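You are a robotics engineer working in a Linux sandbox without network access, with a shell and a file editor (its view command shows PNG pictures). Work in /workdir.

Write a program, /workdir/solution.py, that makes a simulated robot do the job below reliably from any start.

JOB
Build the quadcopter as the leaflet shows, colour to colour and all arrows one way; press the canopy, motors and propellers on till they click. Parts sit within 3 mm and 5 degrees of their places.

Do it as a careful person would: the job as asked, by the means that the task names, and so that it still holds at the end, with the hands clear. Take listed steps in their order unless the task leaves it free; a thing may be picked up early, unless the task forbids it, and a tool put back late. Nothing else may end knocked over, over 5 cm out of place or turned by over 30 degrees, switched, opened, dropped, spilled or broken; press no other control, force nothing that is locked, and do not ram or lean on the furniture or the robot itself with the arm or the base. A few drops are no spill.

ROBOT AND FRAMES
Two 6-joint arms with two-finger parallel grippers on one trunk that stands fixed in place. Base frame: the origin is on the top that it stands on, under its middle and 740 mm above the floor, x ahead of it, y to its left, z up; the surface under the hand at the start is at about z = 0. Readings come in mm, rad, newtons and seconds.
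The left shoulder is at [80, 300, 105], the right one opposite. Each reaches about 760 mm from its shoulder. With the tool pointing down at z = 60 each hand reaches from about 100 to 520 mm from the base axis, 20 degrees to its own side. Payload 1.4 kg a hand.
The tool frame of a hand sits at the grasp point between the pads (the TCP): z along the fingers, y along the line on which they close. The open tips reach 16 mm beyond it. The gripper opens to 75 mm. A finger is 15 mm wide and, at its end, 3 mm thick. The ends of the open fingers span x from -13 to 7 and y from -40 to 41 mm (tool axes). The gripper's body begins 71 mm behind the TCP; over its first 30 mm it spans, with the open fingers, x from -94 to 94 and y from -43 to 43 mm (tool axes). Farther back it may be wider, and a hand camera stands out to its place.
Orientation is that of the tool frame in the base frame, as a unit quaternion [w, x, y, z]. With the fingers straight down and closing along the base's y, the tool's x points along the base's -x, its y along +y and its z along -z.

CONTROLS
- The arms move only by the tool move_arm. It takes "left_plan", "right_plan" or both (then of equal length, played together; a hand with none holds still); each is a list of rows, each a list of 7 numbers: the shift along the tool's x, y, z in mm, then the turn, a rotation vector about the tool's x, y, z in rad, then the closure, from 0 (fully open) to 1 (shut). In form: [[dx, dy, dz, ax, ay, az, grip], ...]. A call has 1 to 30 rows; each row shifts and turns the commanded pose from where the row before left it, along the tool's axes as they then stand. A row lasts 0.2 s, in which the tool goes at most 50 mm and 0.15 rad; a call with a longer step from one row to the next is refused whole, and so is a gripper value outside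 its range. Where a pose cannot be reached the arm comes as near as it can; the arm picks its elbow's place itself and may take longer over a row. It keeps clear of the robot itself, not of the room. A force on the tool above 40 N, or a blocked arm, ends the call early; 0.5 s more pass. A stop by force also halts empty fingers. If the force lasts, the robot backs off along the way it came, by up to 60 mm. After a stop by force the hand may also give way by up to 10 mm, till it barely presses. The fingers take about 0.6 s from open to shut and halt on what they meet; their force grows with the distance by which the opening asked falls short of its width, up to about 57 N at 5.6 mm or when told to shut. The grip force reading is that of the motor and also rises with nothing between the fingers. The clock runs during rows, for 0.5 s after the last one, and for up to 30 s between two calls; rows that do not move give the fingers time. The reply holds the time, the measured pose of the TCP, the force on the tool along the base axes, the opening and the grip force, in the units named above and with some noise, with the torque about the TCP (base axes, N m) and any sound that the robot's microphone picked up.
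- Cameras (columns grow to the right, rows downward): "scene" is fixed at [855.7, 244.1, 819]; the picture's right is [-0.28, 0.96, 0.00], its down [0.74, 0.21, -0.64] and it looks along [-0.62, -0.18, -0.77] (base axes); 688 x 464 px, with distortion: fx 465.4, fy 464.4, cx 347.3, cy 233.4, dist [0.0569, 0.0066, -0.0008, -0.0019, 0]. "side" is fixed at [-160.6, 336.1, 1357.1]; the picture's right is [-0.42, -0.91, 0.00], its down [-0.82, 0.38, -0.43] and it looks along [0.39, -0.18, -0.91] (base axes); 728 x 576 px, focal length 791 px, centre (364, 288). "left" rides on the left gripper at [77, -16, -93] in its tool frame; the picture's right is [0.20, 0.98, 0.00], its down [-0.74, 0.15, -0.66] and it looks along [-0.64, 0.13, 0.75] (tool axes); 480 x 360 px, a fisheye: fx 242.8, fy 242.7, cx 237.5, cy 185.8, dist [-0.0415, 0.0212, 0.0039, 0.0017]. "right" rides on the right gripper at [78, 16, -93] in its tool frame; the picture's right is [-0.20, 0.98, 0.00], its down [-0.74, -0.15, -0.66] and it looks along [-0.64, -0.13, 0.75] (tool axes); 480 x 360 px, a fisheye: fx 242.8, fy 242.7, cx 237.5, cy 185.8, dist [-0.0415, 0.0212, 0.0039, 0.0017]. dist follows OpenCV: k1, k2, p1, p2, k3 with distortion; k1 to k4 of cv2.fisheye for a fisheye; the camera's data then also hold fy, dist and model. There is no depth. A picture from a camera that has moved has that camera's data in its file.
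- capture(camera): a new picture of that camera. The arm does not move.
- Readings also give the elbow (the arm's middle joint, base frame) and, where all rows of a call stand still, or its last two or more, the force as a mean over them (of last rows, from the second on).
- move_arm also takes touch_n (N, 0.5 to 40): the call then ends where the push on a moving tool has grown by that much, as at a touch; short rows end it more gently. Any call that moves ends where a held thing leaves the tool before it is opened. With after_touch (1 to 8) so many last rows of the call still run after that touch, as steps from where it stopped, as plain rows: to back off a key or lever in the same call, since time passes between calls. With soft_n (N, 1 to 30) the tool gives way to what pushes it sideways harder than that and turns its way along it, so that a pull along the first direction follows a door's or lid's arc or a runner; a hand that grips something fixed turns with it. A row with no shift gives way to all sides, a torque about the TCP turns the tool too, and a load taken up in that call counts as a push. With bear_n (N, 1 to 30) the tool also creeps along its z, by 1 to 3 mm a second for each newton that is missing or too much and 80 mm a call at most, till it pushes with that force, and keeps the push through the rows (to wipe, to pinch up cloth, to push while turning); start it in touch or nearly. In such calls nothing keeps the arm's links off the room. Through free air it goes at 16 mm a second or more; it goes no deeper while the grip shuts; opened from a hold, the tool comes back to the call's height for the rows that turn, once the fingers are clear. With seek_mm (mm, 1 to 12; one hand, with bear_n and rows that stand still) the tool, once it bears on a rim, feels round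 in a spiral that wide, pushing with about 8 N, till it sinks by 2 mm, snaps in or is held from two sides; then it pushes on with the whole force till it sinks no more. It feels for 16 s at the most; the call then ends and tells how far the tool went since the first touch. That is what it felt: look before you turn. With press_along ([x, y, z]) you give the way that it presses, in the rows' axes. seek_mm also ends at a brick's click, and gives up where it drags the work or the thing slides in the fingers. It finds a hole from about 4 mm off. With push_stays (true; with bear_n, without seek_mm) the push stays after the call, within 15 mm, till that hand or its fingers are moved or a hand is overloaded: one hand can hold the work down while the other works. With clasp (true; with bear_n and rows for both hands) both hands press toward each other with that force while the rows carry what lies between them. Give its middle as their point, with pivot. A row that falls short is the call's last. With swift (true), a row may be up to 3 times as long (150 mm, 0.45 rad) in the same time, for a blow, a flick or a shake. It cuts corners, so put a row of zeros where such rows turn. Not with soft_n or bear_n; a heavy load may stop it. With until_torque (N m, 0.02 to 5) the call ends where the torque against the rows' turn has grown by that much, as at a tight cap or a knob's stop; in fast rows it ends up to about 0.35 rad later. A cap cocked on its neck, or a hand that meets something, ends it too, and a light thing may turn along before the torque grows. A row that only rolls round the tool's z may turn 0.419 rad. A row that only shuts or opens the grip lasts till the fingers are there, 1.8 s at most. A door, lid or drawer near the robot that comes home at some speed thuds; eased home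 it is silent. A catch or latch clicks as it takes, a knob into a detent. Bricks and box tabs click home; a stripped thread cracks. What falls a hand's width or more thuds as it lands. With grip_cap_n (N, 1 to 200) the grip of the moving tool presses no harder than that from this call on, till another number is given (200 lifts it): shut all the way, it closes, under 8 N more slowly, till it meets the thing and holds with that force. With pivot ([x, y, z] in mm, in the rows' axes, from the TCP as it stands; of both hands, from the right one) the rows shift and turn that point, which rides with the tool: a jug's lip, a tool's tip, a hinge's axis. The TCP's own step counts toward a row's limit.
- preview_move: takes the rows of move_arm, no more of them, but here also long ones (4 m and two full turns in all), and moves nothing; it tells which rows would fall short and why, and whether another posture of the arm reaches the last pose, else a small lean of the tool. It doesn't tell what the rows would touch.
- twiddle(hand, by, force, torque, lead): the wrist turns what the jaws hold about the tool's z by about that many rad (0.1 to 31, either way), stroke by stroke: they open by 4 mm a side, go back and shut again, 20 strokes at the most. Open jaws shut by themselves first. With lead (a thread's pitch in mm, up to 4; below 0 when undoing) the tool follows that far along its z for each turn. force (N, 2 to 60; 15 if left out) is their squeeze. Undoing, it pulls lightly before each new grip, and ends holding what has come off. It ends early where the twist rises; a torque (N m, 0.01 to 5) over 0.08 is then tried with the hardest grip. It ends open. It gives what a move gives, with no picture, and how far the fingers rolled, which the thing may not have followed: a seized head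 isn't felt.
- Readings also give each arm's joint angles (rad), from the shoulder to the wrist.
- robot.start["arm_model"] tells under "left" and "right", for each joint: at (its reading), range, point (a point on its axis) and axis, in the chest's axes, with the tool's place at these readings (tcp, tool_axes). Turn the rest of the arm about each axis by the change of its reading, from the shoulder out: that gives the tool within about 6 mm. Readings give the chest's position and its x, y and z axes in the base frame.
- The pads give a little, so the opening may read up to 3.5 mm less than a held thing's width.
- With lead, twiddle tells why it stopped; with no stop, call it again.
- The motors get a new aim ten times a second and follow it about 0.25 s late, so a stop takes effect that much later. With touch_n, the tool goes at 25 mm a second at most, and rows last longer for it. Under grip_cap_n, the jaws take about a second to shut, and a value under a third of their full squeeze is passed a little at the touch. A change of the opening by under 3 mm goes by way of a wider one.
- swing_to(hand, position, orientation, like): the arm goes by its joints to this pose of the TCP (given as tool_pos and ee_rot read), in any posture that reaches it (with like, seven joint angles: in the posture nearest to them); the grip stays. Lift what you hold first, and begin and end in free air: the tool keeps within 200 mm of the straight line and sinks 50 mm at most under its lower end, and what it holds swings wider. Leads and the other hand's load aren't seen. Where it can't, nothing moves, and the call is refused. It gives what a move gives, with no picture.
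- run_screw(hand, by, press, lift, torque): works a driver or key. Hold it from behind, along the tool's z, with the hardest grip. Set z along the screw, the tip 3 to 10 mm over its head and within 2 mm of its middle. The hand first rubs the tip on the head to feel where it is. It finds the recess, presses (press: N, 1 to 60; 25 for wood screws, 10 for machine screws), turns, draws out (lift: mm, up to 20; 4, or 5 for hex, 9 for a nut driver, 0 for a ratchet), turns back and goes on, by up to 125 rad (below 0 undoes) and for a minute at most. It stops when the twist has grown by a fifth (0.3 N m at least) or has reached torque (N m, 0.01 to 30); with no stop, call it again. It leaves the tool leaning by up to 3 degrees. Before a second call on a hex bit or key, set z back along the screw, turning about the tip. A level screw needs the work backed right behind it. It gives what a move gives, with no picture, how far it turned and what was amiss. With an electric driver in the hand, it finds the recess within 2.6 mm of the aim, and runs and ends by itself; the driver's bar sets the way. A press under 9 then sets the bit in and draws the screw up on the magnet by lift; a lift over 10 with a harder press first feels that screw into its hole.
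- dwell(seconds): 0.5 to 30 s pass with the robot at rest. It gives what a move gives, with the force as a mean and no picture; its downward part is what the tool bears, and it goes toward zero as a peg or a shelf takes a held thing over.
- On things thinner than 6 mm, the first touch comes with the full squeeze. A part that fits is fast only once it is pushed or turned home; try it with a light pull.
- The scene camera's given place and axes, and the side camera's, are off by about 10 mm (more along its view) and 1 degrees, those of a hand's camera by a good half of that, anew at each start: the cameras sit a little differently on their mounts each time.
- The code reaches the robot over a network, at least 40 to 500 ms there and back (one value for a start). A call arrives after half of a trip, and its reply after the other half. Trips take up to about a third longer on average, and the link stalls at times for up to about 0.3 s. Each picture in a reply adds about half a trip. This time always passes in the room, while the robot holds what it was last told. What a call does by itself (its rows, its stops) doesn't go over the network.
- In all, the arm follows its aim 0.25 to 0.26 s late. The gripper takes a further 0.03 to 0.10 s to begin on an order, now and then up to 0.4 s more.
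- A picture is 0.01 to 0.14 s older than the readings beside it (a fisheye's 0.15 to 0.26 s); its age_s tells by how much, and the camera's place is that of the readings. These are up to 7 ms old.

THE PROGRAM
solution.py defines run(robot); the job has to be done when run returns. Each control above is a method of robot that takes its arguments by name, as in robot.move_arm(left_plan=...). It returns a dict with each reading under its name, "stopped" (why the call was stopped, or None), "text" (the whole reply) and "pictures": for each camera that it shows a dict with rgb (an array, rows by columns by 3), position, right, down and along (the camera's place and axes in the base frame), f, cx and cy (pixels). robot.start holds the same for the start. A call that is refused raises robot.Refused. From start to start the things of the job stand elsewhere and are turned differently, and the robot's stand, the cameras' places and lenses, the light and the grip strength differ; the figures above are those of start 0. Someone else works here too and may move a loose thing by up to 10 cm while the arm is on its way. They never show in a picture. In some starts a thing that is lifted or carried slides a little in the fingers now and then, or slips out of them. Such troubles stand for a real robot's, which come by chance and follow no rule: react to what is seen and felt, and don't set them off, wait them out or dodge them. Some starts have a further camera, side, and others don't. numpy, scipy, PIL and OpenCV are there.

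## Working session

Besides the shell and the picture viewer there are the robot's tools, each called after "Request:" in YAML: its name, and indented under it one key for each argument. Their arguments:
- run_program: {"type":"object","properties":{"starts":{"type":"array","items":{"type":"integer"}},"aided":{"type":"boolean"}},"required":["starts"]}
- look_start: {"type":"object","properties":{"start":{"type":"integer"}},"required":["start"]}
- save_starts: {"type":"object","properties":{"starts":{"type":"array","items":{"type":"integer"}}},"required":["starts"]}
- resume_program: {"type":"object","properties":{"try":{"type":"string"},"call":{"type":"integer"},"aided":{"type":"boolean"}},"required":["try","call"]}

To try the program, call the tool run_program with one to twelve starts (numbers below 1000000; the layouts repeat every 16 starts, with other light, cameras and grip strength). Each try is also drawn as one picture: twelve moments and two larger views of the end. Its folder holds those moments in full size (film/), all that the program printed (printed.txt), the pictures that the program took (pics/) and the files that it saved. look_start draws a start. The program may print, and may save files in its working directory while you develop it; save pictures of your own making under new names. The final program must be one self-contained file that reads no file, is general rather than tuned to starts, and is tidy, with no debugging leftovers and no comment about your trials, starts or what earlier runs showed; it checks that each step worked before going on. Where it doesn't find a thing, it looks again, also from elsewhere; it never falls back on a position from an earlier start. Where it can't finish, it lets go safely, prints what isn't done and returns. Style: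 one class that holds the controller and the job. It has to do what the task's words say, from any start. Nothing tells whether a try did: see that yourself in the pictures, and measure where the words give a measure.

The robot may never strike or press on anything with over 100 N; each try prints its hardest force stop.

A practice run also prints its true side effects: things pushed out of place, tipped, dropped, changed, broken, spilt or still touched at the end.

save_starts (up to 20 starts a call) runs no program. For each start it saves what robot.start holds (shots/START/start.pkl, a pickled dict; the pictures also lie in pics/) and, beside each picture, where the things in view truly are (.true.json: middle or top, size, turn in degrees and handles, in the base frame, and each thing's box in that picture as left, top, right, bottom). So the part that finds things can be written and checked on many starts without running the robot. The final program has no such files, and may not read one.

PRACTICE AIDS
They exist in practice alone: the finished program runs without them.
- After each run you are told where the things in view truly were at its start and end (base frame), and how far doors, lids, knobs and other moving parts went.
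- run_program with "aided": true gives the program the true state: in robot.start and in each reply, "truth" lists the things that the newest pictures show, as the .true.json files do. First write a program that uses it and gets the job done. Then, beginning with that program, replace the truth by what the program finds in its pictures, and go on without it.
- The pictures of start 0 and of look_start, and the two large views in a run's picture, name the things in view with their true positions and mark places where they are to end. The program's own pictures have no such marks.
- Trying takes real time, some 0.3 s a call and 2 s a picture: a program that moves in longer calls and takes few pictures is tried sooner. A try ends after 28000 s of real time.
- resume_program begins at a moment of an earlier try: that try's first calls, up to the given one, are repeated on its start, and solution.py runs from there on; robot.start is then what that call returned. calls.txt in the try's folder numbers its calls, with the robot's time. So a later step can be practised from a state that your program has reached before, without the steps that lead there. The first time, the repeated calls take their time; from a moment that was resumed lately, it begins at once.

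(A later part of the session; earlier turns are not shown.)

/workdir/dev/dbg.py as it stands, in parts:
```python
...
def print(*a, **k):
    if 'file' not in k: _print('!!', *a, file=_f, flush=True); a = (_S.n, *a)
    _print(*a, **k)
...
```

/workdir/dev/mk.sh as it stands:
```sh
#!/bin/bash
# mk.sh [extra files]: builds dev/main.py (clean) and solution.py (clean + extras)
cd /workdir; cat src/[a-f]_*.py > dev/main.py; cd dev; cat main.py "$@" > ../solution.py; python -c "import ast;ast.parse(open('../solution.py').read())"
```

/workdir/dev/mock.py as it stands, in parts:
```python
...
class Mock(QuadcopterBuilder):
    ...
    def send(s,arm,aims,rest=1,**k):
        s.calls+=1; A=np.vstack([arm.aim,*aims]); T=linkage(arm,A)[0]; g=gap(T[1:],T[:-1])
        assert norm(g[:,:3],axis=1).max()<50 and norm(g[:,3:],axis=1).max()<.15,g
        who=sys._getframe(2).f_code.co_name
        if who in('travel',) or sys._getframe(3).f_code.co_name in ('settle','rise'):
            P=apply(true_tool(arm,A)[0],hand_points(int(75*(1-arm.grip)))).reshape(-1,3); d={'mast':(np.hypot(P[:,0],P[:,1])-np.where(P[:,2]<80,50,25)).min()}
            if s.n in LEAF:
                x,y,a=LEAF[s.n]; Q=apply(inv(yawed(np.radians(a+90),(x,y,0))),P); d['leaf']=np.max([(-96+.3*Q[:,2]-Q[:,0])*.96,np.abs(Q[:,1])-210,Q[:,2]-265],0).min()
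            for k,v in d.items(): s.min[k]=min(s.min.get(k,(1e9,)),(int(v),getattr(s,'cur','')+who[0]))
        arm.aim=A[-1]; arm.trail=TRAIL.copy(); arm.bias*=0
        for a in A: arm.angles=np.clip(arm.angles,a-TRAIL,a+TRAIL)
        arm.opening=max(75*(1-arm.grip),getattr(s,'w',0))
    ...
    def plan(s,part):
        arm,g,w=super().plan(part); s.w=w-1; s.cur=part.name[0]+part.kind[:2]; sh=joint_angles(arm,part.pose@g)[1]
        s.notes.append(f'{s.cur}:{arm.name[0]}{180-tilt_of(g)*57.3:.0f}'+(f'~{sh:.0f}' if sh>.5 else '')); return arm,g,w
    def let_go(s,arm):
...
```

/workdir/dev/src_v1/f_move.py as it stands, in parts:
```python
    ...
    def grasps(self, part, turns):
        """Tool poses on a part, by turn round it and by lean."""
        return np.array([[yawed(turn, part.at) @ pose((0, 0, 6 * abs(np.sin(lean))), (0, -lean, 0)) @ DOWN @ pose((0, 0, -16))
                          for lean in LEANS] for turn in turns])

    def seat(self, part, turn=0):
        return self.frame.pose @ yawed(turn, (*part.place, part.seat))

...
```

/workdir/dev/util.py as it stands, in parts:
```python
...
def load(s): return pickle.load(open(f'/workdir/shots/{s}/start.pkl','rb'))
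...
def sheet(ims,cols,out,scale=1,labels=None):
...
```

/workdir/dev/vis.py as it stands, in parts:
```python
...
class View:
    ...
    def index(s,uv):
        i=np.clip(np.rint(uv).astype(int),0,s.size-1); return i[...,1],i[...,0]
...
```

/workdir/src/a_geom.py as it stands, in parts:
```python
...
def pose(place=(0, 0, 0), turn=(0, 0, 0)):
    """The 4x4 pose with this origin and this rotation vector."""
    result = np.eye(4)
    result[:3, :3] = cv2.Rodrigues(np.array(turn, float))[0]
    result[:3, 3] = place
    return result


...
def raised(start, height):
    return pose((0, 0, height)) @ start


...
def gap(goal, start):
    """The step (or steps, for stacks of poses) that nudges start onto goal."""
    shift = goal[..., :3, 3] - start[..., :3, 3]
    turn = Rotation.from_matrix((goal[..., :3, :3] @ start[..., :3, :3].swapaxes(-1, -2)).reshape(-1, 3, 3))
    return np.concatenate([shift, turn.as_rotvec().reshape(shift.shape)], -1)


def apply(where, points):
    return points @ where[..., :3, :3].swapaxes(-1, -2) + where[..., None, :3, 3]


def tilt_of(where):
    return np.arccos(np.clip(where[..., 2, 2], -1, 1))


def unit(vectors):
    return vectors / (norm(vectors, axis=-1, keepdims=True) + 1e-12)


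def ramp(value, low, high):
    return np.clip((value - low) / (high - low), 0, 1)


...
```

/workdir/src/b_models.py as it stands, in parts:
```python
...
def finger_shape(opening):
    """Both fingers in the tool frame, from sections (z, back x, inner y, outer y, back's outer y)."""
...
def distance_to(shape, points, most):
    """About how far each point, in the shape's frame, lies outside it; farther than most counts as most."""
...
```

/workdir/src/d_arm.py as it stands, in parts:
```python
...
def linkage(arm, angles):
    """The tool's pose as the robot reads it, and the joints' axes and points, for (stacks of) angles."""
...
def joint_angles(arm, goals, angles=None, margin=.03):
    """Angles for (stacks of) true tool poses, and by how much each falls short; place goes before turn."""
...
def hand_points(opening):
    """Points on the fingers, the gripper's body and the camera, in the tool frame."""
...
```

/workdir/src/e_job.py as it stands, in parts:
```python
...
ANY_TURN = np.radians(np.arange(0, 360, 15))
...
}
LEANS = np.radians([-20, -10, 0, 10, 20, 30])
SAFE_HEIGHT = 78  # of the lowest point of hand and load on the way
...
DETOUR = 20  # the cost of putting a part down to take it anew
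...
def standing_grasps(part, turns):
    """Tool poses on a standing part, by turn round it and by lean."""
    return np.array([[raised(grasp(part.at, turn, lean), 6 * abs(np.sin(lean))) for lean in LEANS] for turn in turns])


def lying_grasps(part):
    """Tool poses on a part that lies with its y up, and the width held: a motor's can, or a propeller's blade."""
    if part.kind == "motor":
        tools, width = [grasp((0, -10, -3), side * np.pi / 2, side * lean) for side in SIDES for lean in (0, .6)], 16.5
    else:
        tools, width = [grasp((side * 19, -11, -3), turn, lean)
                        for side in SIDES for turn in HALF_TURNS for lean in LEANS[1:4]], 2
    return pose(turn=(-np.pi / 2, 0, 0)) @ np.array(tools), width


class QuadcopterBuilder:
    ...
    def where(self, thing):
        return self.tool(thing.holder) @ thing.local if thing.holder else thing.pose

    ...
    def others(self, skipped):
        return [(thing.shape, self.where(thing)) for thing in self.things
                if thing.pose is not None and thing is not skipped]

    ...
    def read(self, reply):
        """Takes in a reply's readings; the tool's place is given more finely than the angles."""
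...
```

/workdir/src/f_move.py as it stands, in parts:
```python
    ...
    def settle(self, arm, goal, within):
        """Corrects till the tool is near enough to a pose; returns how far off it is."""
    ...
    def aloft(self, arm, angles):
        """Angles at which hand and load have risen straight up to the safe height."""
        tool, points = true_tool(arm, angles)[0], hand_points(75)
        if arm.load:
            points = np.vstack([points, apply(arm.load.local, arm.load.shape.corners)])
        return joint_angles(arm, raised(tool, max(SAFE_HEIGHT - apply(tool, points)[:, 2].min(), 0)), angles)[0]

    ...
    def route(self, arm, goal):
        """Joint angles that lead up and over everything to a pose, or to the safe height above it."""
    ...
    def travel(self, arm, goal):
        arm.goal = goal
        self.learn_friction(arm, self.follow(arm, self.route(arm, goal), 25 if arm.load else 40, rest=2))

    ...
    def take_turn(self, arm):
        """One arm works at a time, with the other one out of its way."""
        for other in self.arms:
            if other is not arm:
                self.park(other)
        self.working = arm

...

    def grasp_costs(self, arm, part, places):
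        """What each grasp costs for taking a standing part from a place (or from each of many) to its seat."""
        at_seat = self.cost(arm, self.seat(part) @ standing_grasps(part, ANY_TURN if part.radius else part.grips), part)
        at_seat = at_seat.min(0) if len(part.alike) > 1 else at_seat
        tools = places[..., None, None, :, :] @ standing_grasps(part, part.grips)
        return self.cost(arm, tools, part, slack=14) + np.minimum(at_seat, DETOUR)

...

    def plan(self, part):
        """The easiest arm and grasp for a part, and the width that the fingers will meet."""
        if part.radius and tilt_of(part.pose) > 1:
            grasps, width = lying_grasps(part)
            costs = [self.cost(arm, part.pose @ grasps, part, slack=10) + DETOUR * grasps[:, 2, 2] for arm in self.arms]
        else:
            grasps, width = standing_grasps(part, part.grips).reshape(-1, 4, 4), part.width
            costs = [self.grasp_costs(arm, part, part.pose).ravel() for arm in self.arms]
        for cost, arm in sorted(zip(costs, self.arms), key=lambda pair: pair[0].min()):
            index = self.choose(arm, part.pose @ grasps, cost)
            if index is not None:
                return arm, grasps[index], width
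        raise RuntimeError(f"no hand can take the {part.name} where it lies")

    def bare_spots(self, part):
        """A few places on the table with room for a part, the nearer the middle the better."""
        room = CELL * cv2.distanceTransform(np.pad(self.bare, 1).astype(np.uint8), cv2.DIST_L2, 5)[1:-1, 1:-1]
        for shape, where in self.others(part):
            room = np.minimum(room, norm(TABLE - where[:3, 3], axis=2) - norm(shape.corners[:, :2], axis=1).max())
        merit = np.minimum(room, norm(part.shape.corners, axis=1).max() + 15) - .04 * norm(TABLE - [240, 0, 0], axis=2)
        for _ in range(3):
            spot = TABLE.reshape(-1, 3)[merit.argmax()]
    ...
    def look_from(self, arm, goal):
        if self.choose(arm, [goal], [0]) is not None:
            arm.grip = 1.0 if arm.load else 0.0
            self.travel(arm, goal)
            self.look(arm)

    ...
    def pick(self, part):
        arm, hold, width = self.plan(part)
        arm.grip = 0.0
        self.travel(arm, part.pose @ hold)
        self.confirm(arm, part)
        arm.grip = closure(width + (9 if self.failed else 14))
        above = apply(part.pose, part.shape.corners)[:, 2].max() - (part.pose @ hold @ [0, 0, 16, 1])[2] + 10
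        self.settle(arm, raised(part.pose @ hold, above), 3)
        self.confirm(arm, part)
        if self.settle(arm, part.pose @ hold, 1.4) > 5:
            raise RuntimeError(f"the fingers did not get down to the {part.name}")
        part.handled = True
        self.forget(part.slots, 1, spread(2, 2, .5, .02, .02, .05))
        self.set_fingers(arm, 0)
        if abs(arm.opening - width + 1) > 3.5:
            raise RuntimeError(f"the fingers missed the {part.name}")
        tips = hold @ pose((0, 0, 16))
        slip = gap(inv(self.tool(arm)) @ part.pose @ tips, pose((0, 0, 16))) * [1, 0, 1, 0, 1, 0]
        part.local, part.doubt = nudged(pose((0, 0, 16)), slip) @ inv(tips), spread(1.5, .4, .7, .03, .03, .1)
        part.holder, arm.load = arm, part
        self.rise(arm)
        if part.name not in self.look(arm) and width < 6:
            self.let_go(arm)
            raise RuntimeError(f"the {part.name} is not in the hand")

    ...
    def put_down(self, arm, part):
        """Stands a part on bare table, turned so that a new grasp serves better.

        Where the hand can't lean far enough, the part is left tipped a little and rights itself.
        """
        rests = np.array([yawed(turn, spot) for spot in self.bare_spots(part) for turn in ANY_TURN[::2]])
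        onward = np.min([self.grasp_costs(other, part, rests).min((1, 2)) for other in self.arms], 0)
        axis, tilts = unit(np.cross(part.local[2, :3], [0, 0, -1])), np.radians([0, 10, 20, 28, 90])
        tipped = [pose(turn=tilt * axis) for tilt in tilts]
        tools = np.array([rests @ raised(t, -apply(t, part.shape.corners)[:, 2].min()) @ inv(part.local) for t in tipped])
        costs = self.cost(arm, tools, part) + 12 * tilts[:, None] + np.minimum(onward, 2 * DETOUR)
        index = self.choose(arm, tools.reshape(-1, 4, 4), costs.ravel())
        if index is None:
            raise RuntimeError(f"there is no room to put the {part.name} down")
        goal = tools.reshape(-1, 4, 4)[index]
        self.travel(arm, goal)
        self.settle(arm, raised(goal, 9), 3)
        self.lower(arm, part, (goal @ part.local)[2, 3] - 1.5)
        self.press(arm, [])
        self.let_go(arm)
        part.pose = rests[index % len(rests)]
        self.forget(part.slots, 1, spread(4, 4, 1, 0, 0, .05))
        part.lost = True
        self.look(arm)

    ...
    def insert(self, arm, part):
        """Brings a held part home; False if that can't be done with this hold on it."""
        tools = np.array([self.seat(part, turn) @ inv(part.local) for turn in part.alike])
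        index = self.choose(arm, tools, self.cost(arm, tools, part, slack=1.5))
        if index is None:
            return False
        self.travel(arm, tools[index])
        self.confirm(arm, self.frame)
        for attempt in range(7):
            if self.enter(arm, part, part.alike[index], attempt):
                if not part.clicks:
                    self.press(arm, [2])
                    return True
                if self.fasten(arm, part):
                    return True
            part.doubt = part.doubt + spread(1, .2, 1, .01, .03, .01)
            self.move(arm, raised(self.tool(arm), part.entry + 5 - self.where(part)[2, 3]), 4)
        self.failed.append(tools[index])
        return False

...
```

View /workdir/v/a.png

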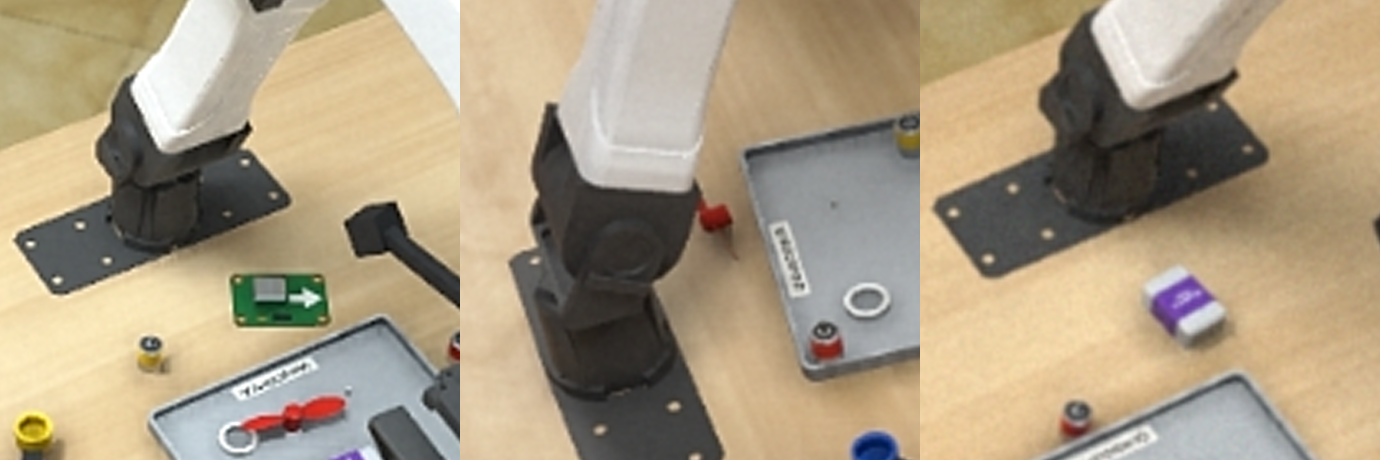

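```bash
cd /workdir/dev && cat > m3.py <<'E'
from mock import *
import pickle,re
B=Mock(11); arm=B.arms[0]
out,pv,arms=pickle.load(open('../runs/008_start11/e5.pkl','rb')); Q=np.array([q for q,t in pv]); ok=np.array(['every' in t for q,t in pv])
T,ax,pt=linkage(arm,Q); H=hand_points(30); P=apply(T,H)
def seg(P,a,b):
    d=(b-a)[:,None]; t=np.clip(((P-a[:,None])*d).sum(-1)/(d*d).sum(-1),0,1); return norm(P-a[:,None]-t[...,None]*d,axis=-1)
D={'base':seg(P,pt[:,0]*[1,1,0],pt[:,0]),'sh':norm(P-pt[:,1][:,None],axis=-1),'up':seg(P,pt[:,1],pt[:,2])}
n=len(H); G={'fing':slice(0,n-66),'body':slice(n-66,n-24),'cam':slice(n-24,n-12),'wrist':slice(n-12,n),'nowrist':slice(0,n-12)}
for k,d in D.items():
    for g,s in G.items():
        m=d[:,s].min(1); e=[((m>t)!=ok).sum() for t in range(0,200)]; print(k,g,'err',min(e),'thr',np.argmin(e),'okmin',np.sort(m[ok])[:4].astype(int),'NOmax',np.sort(m[~ok])[-4:].astype(int))
print(ok.sum(),len(ok))
m=D['up'][:,G['nowrist']].min(1)
for i in np.flatnonzero(~ok)[np.argsort(-m[~ok])[:5]]: print(int(m[i]),Q[i],pv[i][1][:140])
E
python m3.py
```

```text
base fing err 43 thr 85 okmin [61 69 73 73] NOmax [131 131 135 146]
base body err 33 thr 78 okmin [27 38 49 51] NOmax [110 111 120 128]
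base cam err 45 thr 86 okmin [30 48 51 62] NOmax [142 145 151 167]
base wrist err 54 thr 166 okmin [118 124 139 140] NOmax [208 209 214 219]
base nowrist err 29 thr 78 okmin [27 38 49 51] NOmax [ 88  94  98 102]
sh fing err 41 thr 78 okmin [52 53 54 54] NOmax [113 115 117 128]
sh body err 36 thr 34 okmin [ 9 10 12 22] NOmax [66 67 75 83]
sh cam err 48 thr 39 okmin [ 8 16 18 19] NOmax [121 121 121 135]
sh wrist err 54 thr 128 okmin [73 80 95 96] NOmax [165 167 170 173]
sh nowrist err 35 thr 34 okmin [ 8 10 12 16] NOmax [64 66 67 70]
up fing err 41 thr 78 okmin [52 53 54 54] NOmax [113 115 117 128]
up body err 42 thr 37 okmin [4 5 5 9] NOmax [65 66 67 73]
up cam err 50 thr 24 okmin [1 6 7 7] NOmax [117 121 121 135]
up wrist err 49 thr 117 okmin [72 79 89 92] NOmax [142 143 148 150]
up nowrist err 45 thr 30 okmin [1 4 5 5] NOmax [64 66 67 70]
171 242
70 [ 0.1 -0.7  2.4  1.4  1.4 -1.8] left hand would fall short: row 3 (row 3: the arm would meet the robot's body; short by 4.0 mm and 0.087 rad; no clear posture reaches the l
67 [-0.6 -0.3  2.6  1.1  1.5  1.3] left hand would fall short: row 3 (row 3: the arm would meet the robot's body; short by 4.0 mm and 0.07 rad; no clear posture reaches the la
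66 [-0.2 -0.1  2.5  1.3  1.7  1.6] left hand would fall short: row 3 (row 3: the arm would meet the robot's body; short by 7.0 mm and 0.087 rad; no clear posture reaches the l
64 [ 0.3 -0.6  2.5  1.2  1.6 -1.5] left hand would fall short: row 3 (row 3: the arm would meet the robot's body; short by 4.0 mm and 0.087 rad; no clear posture reaches the l
64 [ 0.3 -0.3  2.5  1.2  1.5 -1.5] left hand would fall short: row 3 (row 3: the arm would meet the robot's body; short by 8.0 mm and 0.105 rad; no clear posture reaches the l
```

```bash
cd /workdir/dev && python - <<'E'
from util import *
fs=sorted(glob.glob('../runs/007_start5/film/*.png')); ims=[cv2.imread(fs[i]) for i in (0,2,3,7)]; print(ims[0].shape)
sheet(ims,2,'../v/a.png')
E
```

```text
(400, 640, 3)
```

View /workdir/v/a.png

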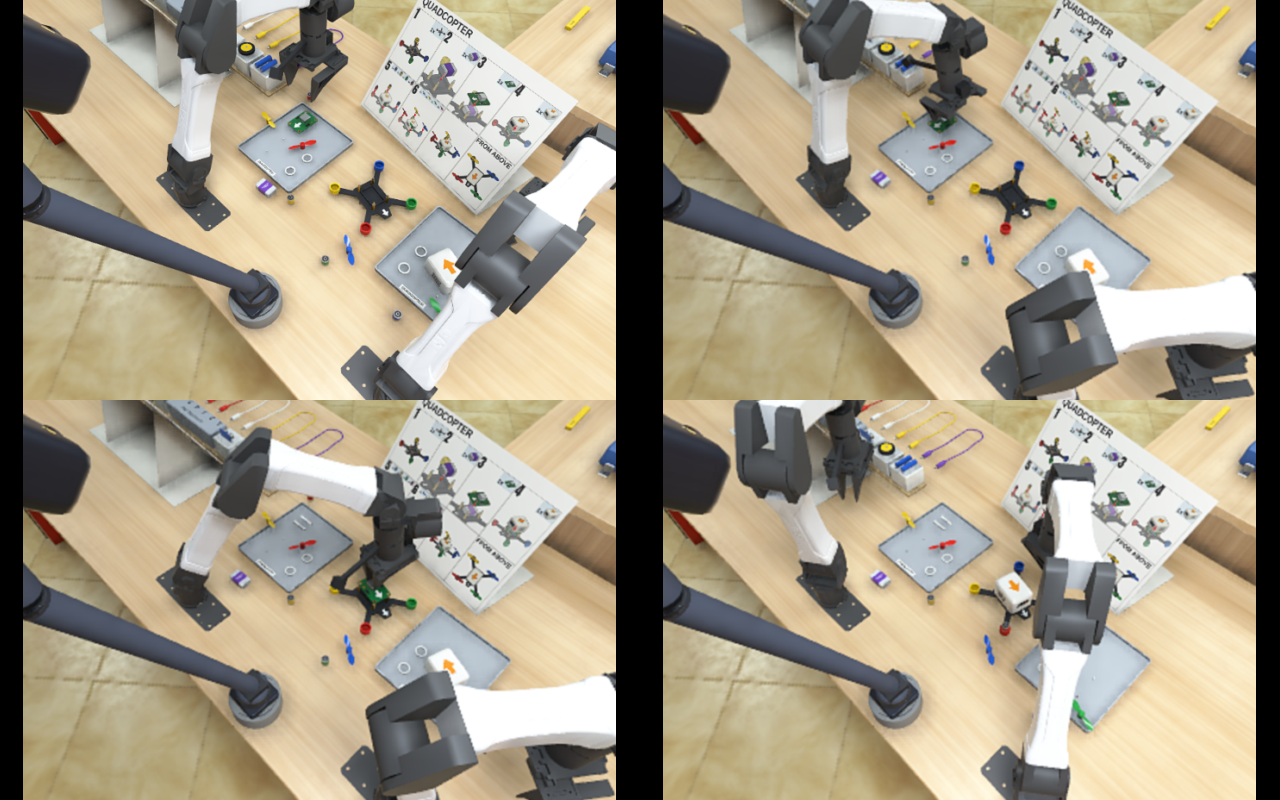

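```bash
cd /workdir && cat > dev/ed.py <<'E'
import glob
def rep(a,b,n=1):
    fs=[f for f in glob.glob('/workdir/src/*.py') if a in open(f).read()]; assert len(fs)==1,(fs,a)
    s=open(fs[0]).read(); assert n==0 or s.count(a)==n,(s.count(a),a); open(fs[0],'w').write(s.replace(a,b))
def fn(name,new):
    """replace a function or method by name"""
    import re
    for f in glob.glob('/workdir/src/*.py'):
        s=open(f).read(); m=re.search(r'^( *)def '+name+r'\(',s,re.M)
        if m:
            ind=len(m.group(1)); e=re.compile(r'\n\n+(?= {0,%d}\S)|\n*\Z'%ind).search(s,m.end())
            open(f,'w').write(s[:m.start()]+new.strip('\n')+s[e.start():] if new else s[:m.start()]+s[e.end():]); return
    assert 0,name
E
cd dev; python - <<'E'
from ed import *
fn('hand_points','''
def hand_points(opening, side):
    """Points on the fingers, their rack, the camera and the wrist of the left (1) or right (-1) hand."""
    ends = finger_shape(opening).ends
    fingers = np.unique(np.linspace(ends[:, 0], ends[:, 1], 4).reshape(-1, 3).round(), axis=0)
    rack = list(product(np.linspace(-94, 34, 5), (-43, 0, 43), (-71, -100)))
    camera = list(product((62, 96), (-36 * side, 4 * side), (-76, -112)))
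    wrist = list(product((-100, -45, 0), (-40, 40), (-160, -230)))
    return np.vstack([fingers, rack, camera, wrist])
''')
rep('hand_points(75)','hand_points(75, arm.side)')
rep('LEANS = np.radians([-20, -10, 0, 10, 20, 30])','''LEANS = np.radians([-30, -20, -10, 0, 10, 20, 30])  # of the hand about the line on which it closes
CANTS = np.radians([0, -13, 13, -25, 25])  # across that line: the part turns along as the fingers close''')
rep('for lean in LEANS[1:4]]','for lean in LEANS]')
fn('cost','''
    def room(self, arm, angles, tools, part):
        """How much room the hand has at each of these poses, up to 8 mm; below 0 it touches something."""
        hand = hand_points(part.width + 12, arm.side)
        points = apply(tools, hand)
        x, y, z = np.moveaxis(points, -1, 0)
        shoulder, elbow = linkage(arm, angles)[2][:, None, 1:3].transpose(2, 0, 1, 3)
        along = np.maximum(((points - shoulder) * unit(elbow - shoulder)).sum(2, keepdims=True), 0)
        rooms = [z - np.where(hand[:, 2] < -50, 16, -3),  # table and trays
                 np.hypot(x, y) - np.where(z < 90, 62, 38),  # the mast between the arms
                 (norm(points - shoulder - along * unit(elbow - shoulder), axis=2) - 42) / 4]  # its own upper arm
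        rooms += [distance_to(shape, apply(inv(where), points), 8) for shape, where in self.others(part)]
        return np.min(rooms, (0, 2))

    def cost(self, arm, tools, part, slack=.2):
        """How awkward each of these tool poses is; infinite where it is out of reach or touches something."""
        angles, short = joint_angles(arm, np.array([tools, raised(tools, 25)]), margin=.04)
        cost = np.where(short.max(0) < slack, short.max(0) + 3 * (np.pi - tilt_of(tools)) ** 2, np.inf)
        cost += .1 * angles[0, ..., 5] ** 2 + ramp(angles[1, ..., 2], .6, .2)
        cost += ramp(np.minimum(angles - arm.low, arm.high - angles).min((0, -1)), .15, .04)
        for failed in self.failed:
            cost += 2 * (norm(gap(tools, failed) * [1, 1, 1, 80, 80, 80], axis=-1) < 25)
        foremost = (apply(tools, hand_points(75, arm.side)) @ [1, 0, -.3]).max(-1)  # toward the sloping leaflet
        cost += np.maximum(foremost - np.maximum(tools[..., 0, 3] + 40, 420), 0) / 25
        usable = np.isfinite(cost)
        room = self.room(arm, angles[0][usable], tools[usable], part)
        cost[usable] += np.where(room > -1, 2 * ramp(room, 7, -1) ** 2, np.inf)
        return cost
''')
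fn('grasp_costs','''
    def holds(self, arm, part):
        """The tool's poses on a standing part, and what each costs at the seat or for the detour that it needs."""
        cost = self.cost(arm, self.seat(part) @ standing_grasps(part, ANY_TURN if part.radius else part.grips), part)
        if len(part.alike) > 1:
            cost = np.tile(cost.min(0), len(part.grips))
        return standing_grasps(part, part.grips).reshape(-1, 4, 4), np.minimum(cost.ravel(), DETOUR)
''')
fn('plan','''
    def plan(self, part):
        """The easiest arm for a part, the tool's pose on it before and after closing, and the width held."""
        options = []
        for arm in self.arms:
            if part.radius and tilt_of(part.pose) > 1:
                holds, width = lying_grasps(part)
                onward = DETOUR * holds[:, 2, 2]
            else:
                (holds, onward), width = self.holds(arm, part), part.width
            for cant in CANTS[:1] if len(holds) > 100 else CANTS:
                canted = part.pose @ holds @ pose((0, 0, 16), (cant, 0, 0)) @ pose((0, 0, -16))
                tools = raised(canted, max((width / 2 + 9) * abs(np.sin(cant)) - part.at[2] + 4, 0))
                costs = self.cost(arm, tools, part, slack=8) + onward + 10 * abs(cant)
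                options += [(cost, arm, tool, hold) for cost, tool, hold in zip(costs, tools, holds)]
        choice = self.choose(options)
        if not choice:
            raise RuntimeError("no hand can take it where it lies")
        arm, tool, hold = choice
        return arm, inv(part.pose) @ tool, hold, width
''')
fn('choose','''
    def choose(self, options):
        """The cheapest (cost, arm, tool pose, ...) that the robot can get to without meeting itself, less its cost."""
        for cost, arm, tool, *more in sorted(options, key=lambda option: option[0])[:60]:
            if cost == np.inf:
                break
            self.take_turn(arm)
            corners = np.array([arm.aim, *self.route(arm, tool), joint_angles(arm, tool)[0]])
            path = linkage(arm, np.linspace(corners[:-1], corners[1:], 4, axis=1).reshape(-1, 6))[0]
            nearer = [pose((*6 * unit(foot - tool[:2, 3]), -3)) @ path[-1] for foot in (arm.points[0, :2], 0)]
            path = np.array([*path, *nearer])
            rows = [[*row, arm.grip] for row in gap(inv(path[:-1]) @ path[1:], pose()).tolist()]
            if "would meet" not in self.robot.preview_move(**{arm.name + "_plan": rows})["text"]:
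                return arm, tool, *more
        return None
''')
rep('if self.choose(arm, [goal], [0]) is not None:','if self.choose([(0, arm, goal)]):')
rep('''        arm, hold, width = self.plan(part)
''','''        arm, approach, hold, width = self.plan(part)
''')
rep('part.pose @ hold)','part.pose @ approach)'); rep('part.pose @ hold @ [0','part.pose @ approach @ [0'); rep('part.pose @ hold,','part.pose @ approach,',2)
rep('''        onward = np.min([self.grasp_costs(other, part, rests).min((1, 2)) for other in self.arms], 0)
''','''        onward = np.full(len(rests), 2.0 * DETOUR)
        for other in self.arms:
            holds, at_seat = self.holds(other, part)
            onward = np.minimum(onward, (self.cost(other, rests[:, None] @ holds[:28], part) + at_seat[:28]).min(1))
''')
s=open('../src/f_move.py').read(); a=s.index('        axis, tilts = unit'); b=s.index('        self.travel(arm, goal)\n        self.settle(arm, raised(goal, 9)')
open('../src/f_move.py','w').write(s[:a]+'''        options = []
        for tilt in np.radians([0, 10, 20, 28, 90]):
            tipped = pose(turn=tilt * unit(np.cross(part.local[2, :3], [0, 0, -1])))
            tools = rests @ raised(tipped, -apply(tipped, part.shape.corners)[:, 2].min()) @ inv(part.local)
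            costs = self.cost(arm, tools, part) + onward + 12 * tilt
            options += [(cost, arm, tool, rest) for cost, tool, rest in zip(costs, tools, rests)]
        choice = self.choose(options)
        if not choice:
            raise RuntimeError("there is no room to put it down")
        _, goal, rest = choice
'''+s[b:])
rep('part.pose = rests[index % len(rests)]','part.pose = rest')
rep('''        index = self.choose(arm, tools, self.cost(arm, tools, part, slack=1.5))
        if index is None:
            return False
        self.travel(arm, tools[index])
''','''        costs = self.cost(arm, tools, part, slack=1.5)
        choice = self.choose([(cost, arm, tool, turn) for cost, tool, turn in zip(costs, tools, part.alike)])
        if not choice:
            return False
        _, tool, turn = choice
        self.travel(arm, tool)
''')
rep('part.alike[index]','turn'); rep('self.failed.append(tools[index])','self.failed.append(tool)')
s=open('mock.py').read().replace('hand_points(int(75*(1-arm.grip)))','hand_points(int(75*(1-arm.grip)),arm.side)').replace('arm,g,w=super','arm,g,h,w=super').replace('return arm,g,w','return arm,g,h,w').replace("{180-tilt_of(g)*57.3:.0f}'","{180.1-tilt_of(g)*57.3:.0f}'+'c'*int(abs(g-h).max()>.01)")
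open('mock.py','w').write(s)
E
./mk.sh; export OMP_NUM_THREADS=1; (python mock.py 0 1 2 3 4 5 6 7 > /tmp/m1 2>&1 &  python mock.py 8 9 10 11 12 13 14 15 > /tmp/m2 2>&1; wait); cat /tmp/m1 /tmp/m2 | sed 's/.The quadcopter is built../OK/'
```

```text
0 4s 272 bbo:l10 gmo:r30 ymo:l10 rpr:l10 gpr:l10 ypr:l10 bpr:r20 OK {'mast': (26, 't')}
1 4s 271 bba:l10 cca:r10 ypr:l20 OK {'mast': (26, 't')}
2 5s 290 bba:l10 bbo:l10 DOWN[150  99]t0 cca:l10 rmo:l10 ymo:l10 ypr:l20 bpr:r20 OK {'mast': (26, 't')}
3 4s 270 cca:l20 OK {'mast': (26, 't'), 'leaf': (-7, 't')}
4 4s 271 bba:l20 bbo:l10 cca:r10 rpr:r10 OK {'mast': (26, 't')}
5 4s 269 bmo:l20 bpr:l10 OK {'mast': (26, 't'), 'leaf': (61, 'bprm')}
6 4s 266 bbo:l10 cca:l10 ymo:l10 rpr:l20 ypr:l10 bpr:l10 OK {'mast': (26, 't'), 'leaf': (12, 'rprm')}
7 4s 270 bba:l20 cca:r10 bmo:l10 rpr:l10 OK {'mast': (26, 't'), 'leaf': (40, 't')}
8 4s 274 bbo:r10 cca:r10 gmo:r10 bmo:r10 ypr:l10 OK {'mast': (26, 't')}
9 4s 267 bbo:l10 cca:l10 gmo:l10 gpr:r20 ypr:l10 bpr:r20 OK {'mast': (26, 't')}
10 5s 275 bbo:l10 cca:r10 rpr:l10 gpr:r20 ypr:l10 bpr:r10 OK {'mast': (25, 't'), 'leaf': (56, 'bbom')}
11 12s 382 bbo:l10 cca:l10 gmo:r10 rpr:l90 DOWN[345   0]t90 rpr:l90 DOWN[345   0]t90 rpr:l90 DOWN[345   0]t90 rpr:l90 DOWN[345   0]t90 rpr:l90 DOWN[345   0]t90 rpr:l90 DOWN[345   0]t90 rpr:l90 DOWN[345   0]t90 rpr:l90 DOWN[345   0]t90 rpr:l90 DOWN[345   0]t90 rpr:l90 DOWN[345   0]t90 rpr:l90 DOWN[345   0]t90 rpr:l90 DOWN[345   0]t90 [Not mounted: red propeller, green propeller, yellow propeller, blue propeller] {'mast': (13, 'gmot')}
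12 4s 280 bbo:l10 cca:r10 rmo:l10 gmo:r20 bmo:r20 rpr:l10 gpr:l10 bpr:r10 OK {'mast': (25, 't')}
13 4s 276 bba:r25c bbo:l10 ymo:l10 ypr:l20 OK {'mast': (26, 't'), 'leaf': (22, 'ymom')}
14 4s 272 bba:l10 bbo:r10 ymo:l20 bmo:r10 rpr:l10 ypr:l20 OK {'mast': (26, 't')}
15 4s 269 bba:r10 bbo:r10 cca:r25c~6 rmo:l30 ymo:r20 gpr:r10 ypr:l30 OK {'mast': (26, 't')}
```

```bash
cd /workdir; ls; ls dev; wc -l src/*.py; cat dev/mk.sh; cat dev/dbg.py; cat dev/ed.py
```

```text
dev
pics
runs
shots
solution.py
src
start0
v
a2.py
ba.py
battery.pkl
board.pkl
cal.pkl
canopy.pkl
dbg.py
e1.py
e2.py
e3.py
e4.py
e5.py
e6.py
e7.py
e7h.py
ed.py
ex.py
f1.py
f2.py
f3.py
f4.py
f5.py
f6.py
f7.py
f8.py
f9.py
fing.pkl
frame.pkl
g1.py
g2.py
kin.py
m2.py
m3.py
main.py
mk.sh
mock.py
models.py
motor.pkl
prop.pkl
r1.py
sh.py
src_v1
t1.py
t2.py
t3.py
t4.py
t5.py
tri.py
util.py
views.pkl
vis.py
   76 src/a_geom.py
  133 src/b_models.py
  161 src/c_vision.py
   94 src/d_arm.py
  285 src/e_job.py
  472 src/f_move.py
 1221 total
#!/bin/bash
# mk.sh [extra files]: builds dev/main.py (clean) and solution.py (clean + extras)
cd /workdir; cat src/[a-f]_*.py > dev/main.py; cd dev; cat main.py "$@" > ../solution.py; python -c "import ast;ast.parse(open('../solution.py').read())"


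# ======== practice-only logging ========
import sys, pickle, traceback
np.set_printoptions(precision=1, suppress=True, linewidth=250)
_D = np.array([1, 1, 1, 57.3, 57.3, 57.3]); _f = open('dbg.txt', 'w'); _S = Record(n=0, pics=0, log=[], fits=[], truth={})
def L(*a): print(*a, file=_f, flush=True)
class _Robot:
    def __init__(s, r): s.r = r; s.start = r.start; s.Refused = r.Refused
    def __getattr__(s, k):
        def call(**kw):
            _S.n += 1; r = getattr(s.r, k)(**kw); _S.last = r; _S.log.append((k, kw, r))
            if k == 'capture': _S.truth = {t['name']: t for t in r.get('truth') or []}
            return r
        return call
_fit = fit
def fit(view, shape, *a, **k):
    f = _fit(view, shape, *a, **k); _S.fits.append((shape, f)); return f
def _stack(): return '>'.join(f.name for f in traceback.extract_stack() if hasattr(QuadcopterBuilder, f.name) and f.name not in ('send', 'follow', 'build', 'look', 'mount'))
class _B(QuadcopterBuilder):
    def find_camera(s, arm, p):
        r = super().find_camera(arm, p); L('camera', arm.name, r, round(_S.fits[-1][1].score, 2), arm.camera[:3, 3]); return r
    def send(s, arm, aims, *a, **k):
        try: return super().send(arm, aims, *a, **k)
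        finally:
            r = _S.last; h = arm.name; x = ''
            if arm.load and s.frame.pose is not None:
                g = inv(s.seat(arm.load)) @ s.where(arm.load)
                if norm(g[:2, 3]) < 30: x = f'rel {g[:3, 3]} tilt {tilt_of(g) * 57.3:.1f} yaw {np.arctan2(g[1, 0], g[0, 0]) * 57.3:.1f}'
            extra = [l for l in r['text'].split('\n') if not l.startswith(('time_s', 'left_', 'right_', 'chest', 'left joints', 'right joints'))]
            if h + '_force' in r: L(_S.n, h[0], _stack(), s.tool(arm)[:3, 3], 'w', arm.opening, 'F', np.round(r[h + '_force']).astype(int), x, *extra)
    def look(s, arm, *a, **k):
        _S.fits.clear(); v = super().look(arm, *a, **k); im = cv2.resize(v.rgb[:300, :, ::-1].astype(np.uint8), None, fx=2, fy=2, interpolation=cv2.INTER_CUBIC); out = []
        for t in s.things:
            sc = [f for sh, f in _S.fits if sh is t.shape]
            if sc: f = max(sc, key=lambda f: f.score); out.append(f"{t.name[0] if any(t.place) else ''}{t.kind[:2]}{'' if t.name in v.seen else '?'}{int(f.score * 100)}{'L' * t.lost}")
            if t.pose is None: continue
            for p in outline(v, t.shape, s.where(t), s.others(t), step=4).pixels: cv2.circle(im, (int(p[0] * 16 + 4), int(p[1] * 16 + 4)), 5, (255, 255, 0) if t.name in v.seen else (255, 0, 255), -1, cv2.LINE_AA, 3)
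        cv2.imwrite(f'o{_S.n:04d}.jpg', im); L(_S.n, arm.name[0], _stack(), 'LOOK', *out)
        if arm.load: L('    local', arm.load.local[:3, 3], gap(arm.load.local, s.nominal)[3:] * 57.3, 'sd', np.sqrt(arm.load.doubt.diagonal()) * _D)
        p = getattr(s, 'cur', None); T = _S.truth
        if p and 'quadcopter frame' in T:
            for n, t in T.items():
                if n.endswith(p.name) and p.carrier is not None:
                    F = T['quadcopter frame']; G = inv(yawed(np.radians(F['yaw']), (*F['centre'][:2], 0)))
                    L('    TRUE', apply(G, np.array([t['centre']]))[0][:2] - p.place, t['foot_top_z'], 'tilt', t.get('tilt'), 'yaw', t['yaw'] - F['yaw'], 'frame', F['centre'], F['yaw'])
        return v
    def pick(s, arm, part, grasp, *a, **k):
        s.cur = part; s.nominal = inv(grasp); L('== PICK', part.name, arm.name, part.pose[:3, 3], 'tilt', round(tilt_of(part.pose) * 57.3, 1), 'lean', round(180 - tilt_of(grasp) * 57.3), 'q', joint_angles(arm, part.pose @ grasp)[0])
        return super().pick(arm, part, grasp, *a, **k)
_print = print
def print(*a, **k):
    if 'file' not in k: _print('!!', *a, file=_f, flush=True); a = (_S.n, *a)
    _print(*a, **k)
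def run(robot):
    try: _B(_Robot(robot)).build()
    finally: pickle.dump((robot.start, _S.log), open('log.pkl', 'wb'))
import glob
def rep(a,b,n=1):
    fs=[f for f in glob.glob('/workdir/src/*.py') if a in open(f).read()]; assert len(fs)==1,(fs,a)
    s=open(fs[0]).read(); assert n==0 or s.count(a)==n,(s.count(a),a); open(fs[0],'w').write(s.replace(a,b))
def fn(name,new):
    """replace a function or method by name"""
    import re
    for f in glob.glob('/workdir/src/*.py'):
        s=open(f).read(); m=re.search(r'^( *)def '+name+r'\(',s,re.M)
        if m:
            ind=len(m.group(1)); e=re.compile(r'\n\n+(?= {0,%d}\S)|\n*\Z'%ind).search(s,m.end())
            open(f,'w').write(s[:m.start()]+new.strip('\n')+s[e.start():] if new else s[:m.start()]+s[e.end():]); return
    assert 0,name
```

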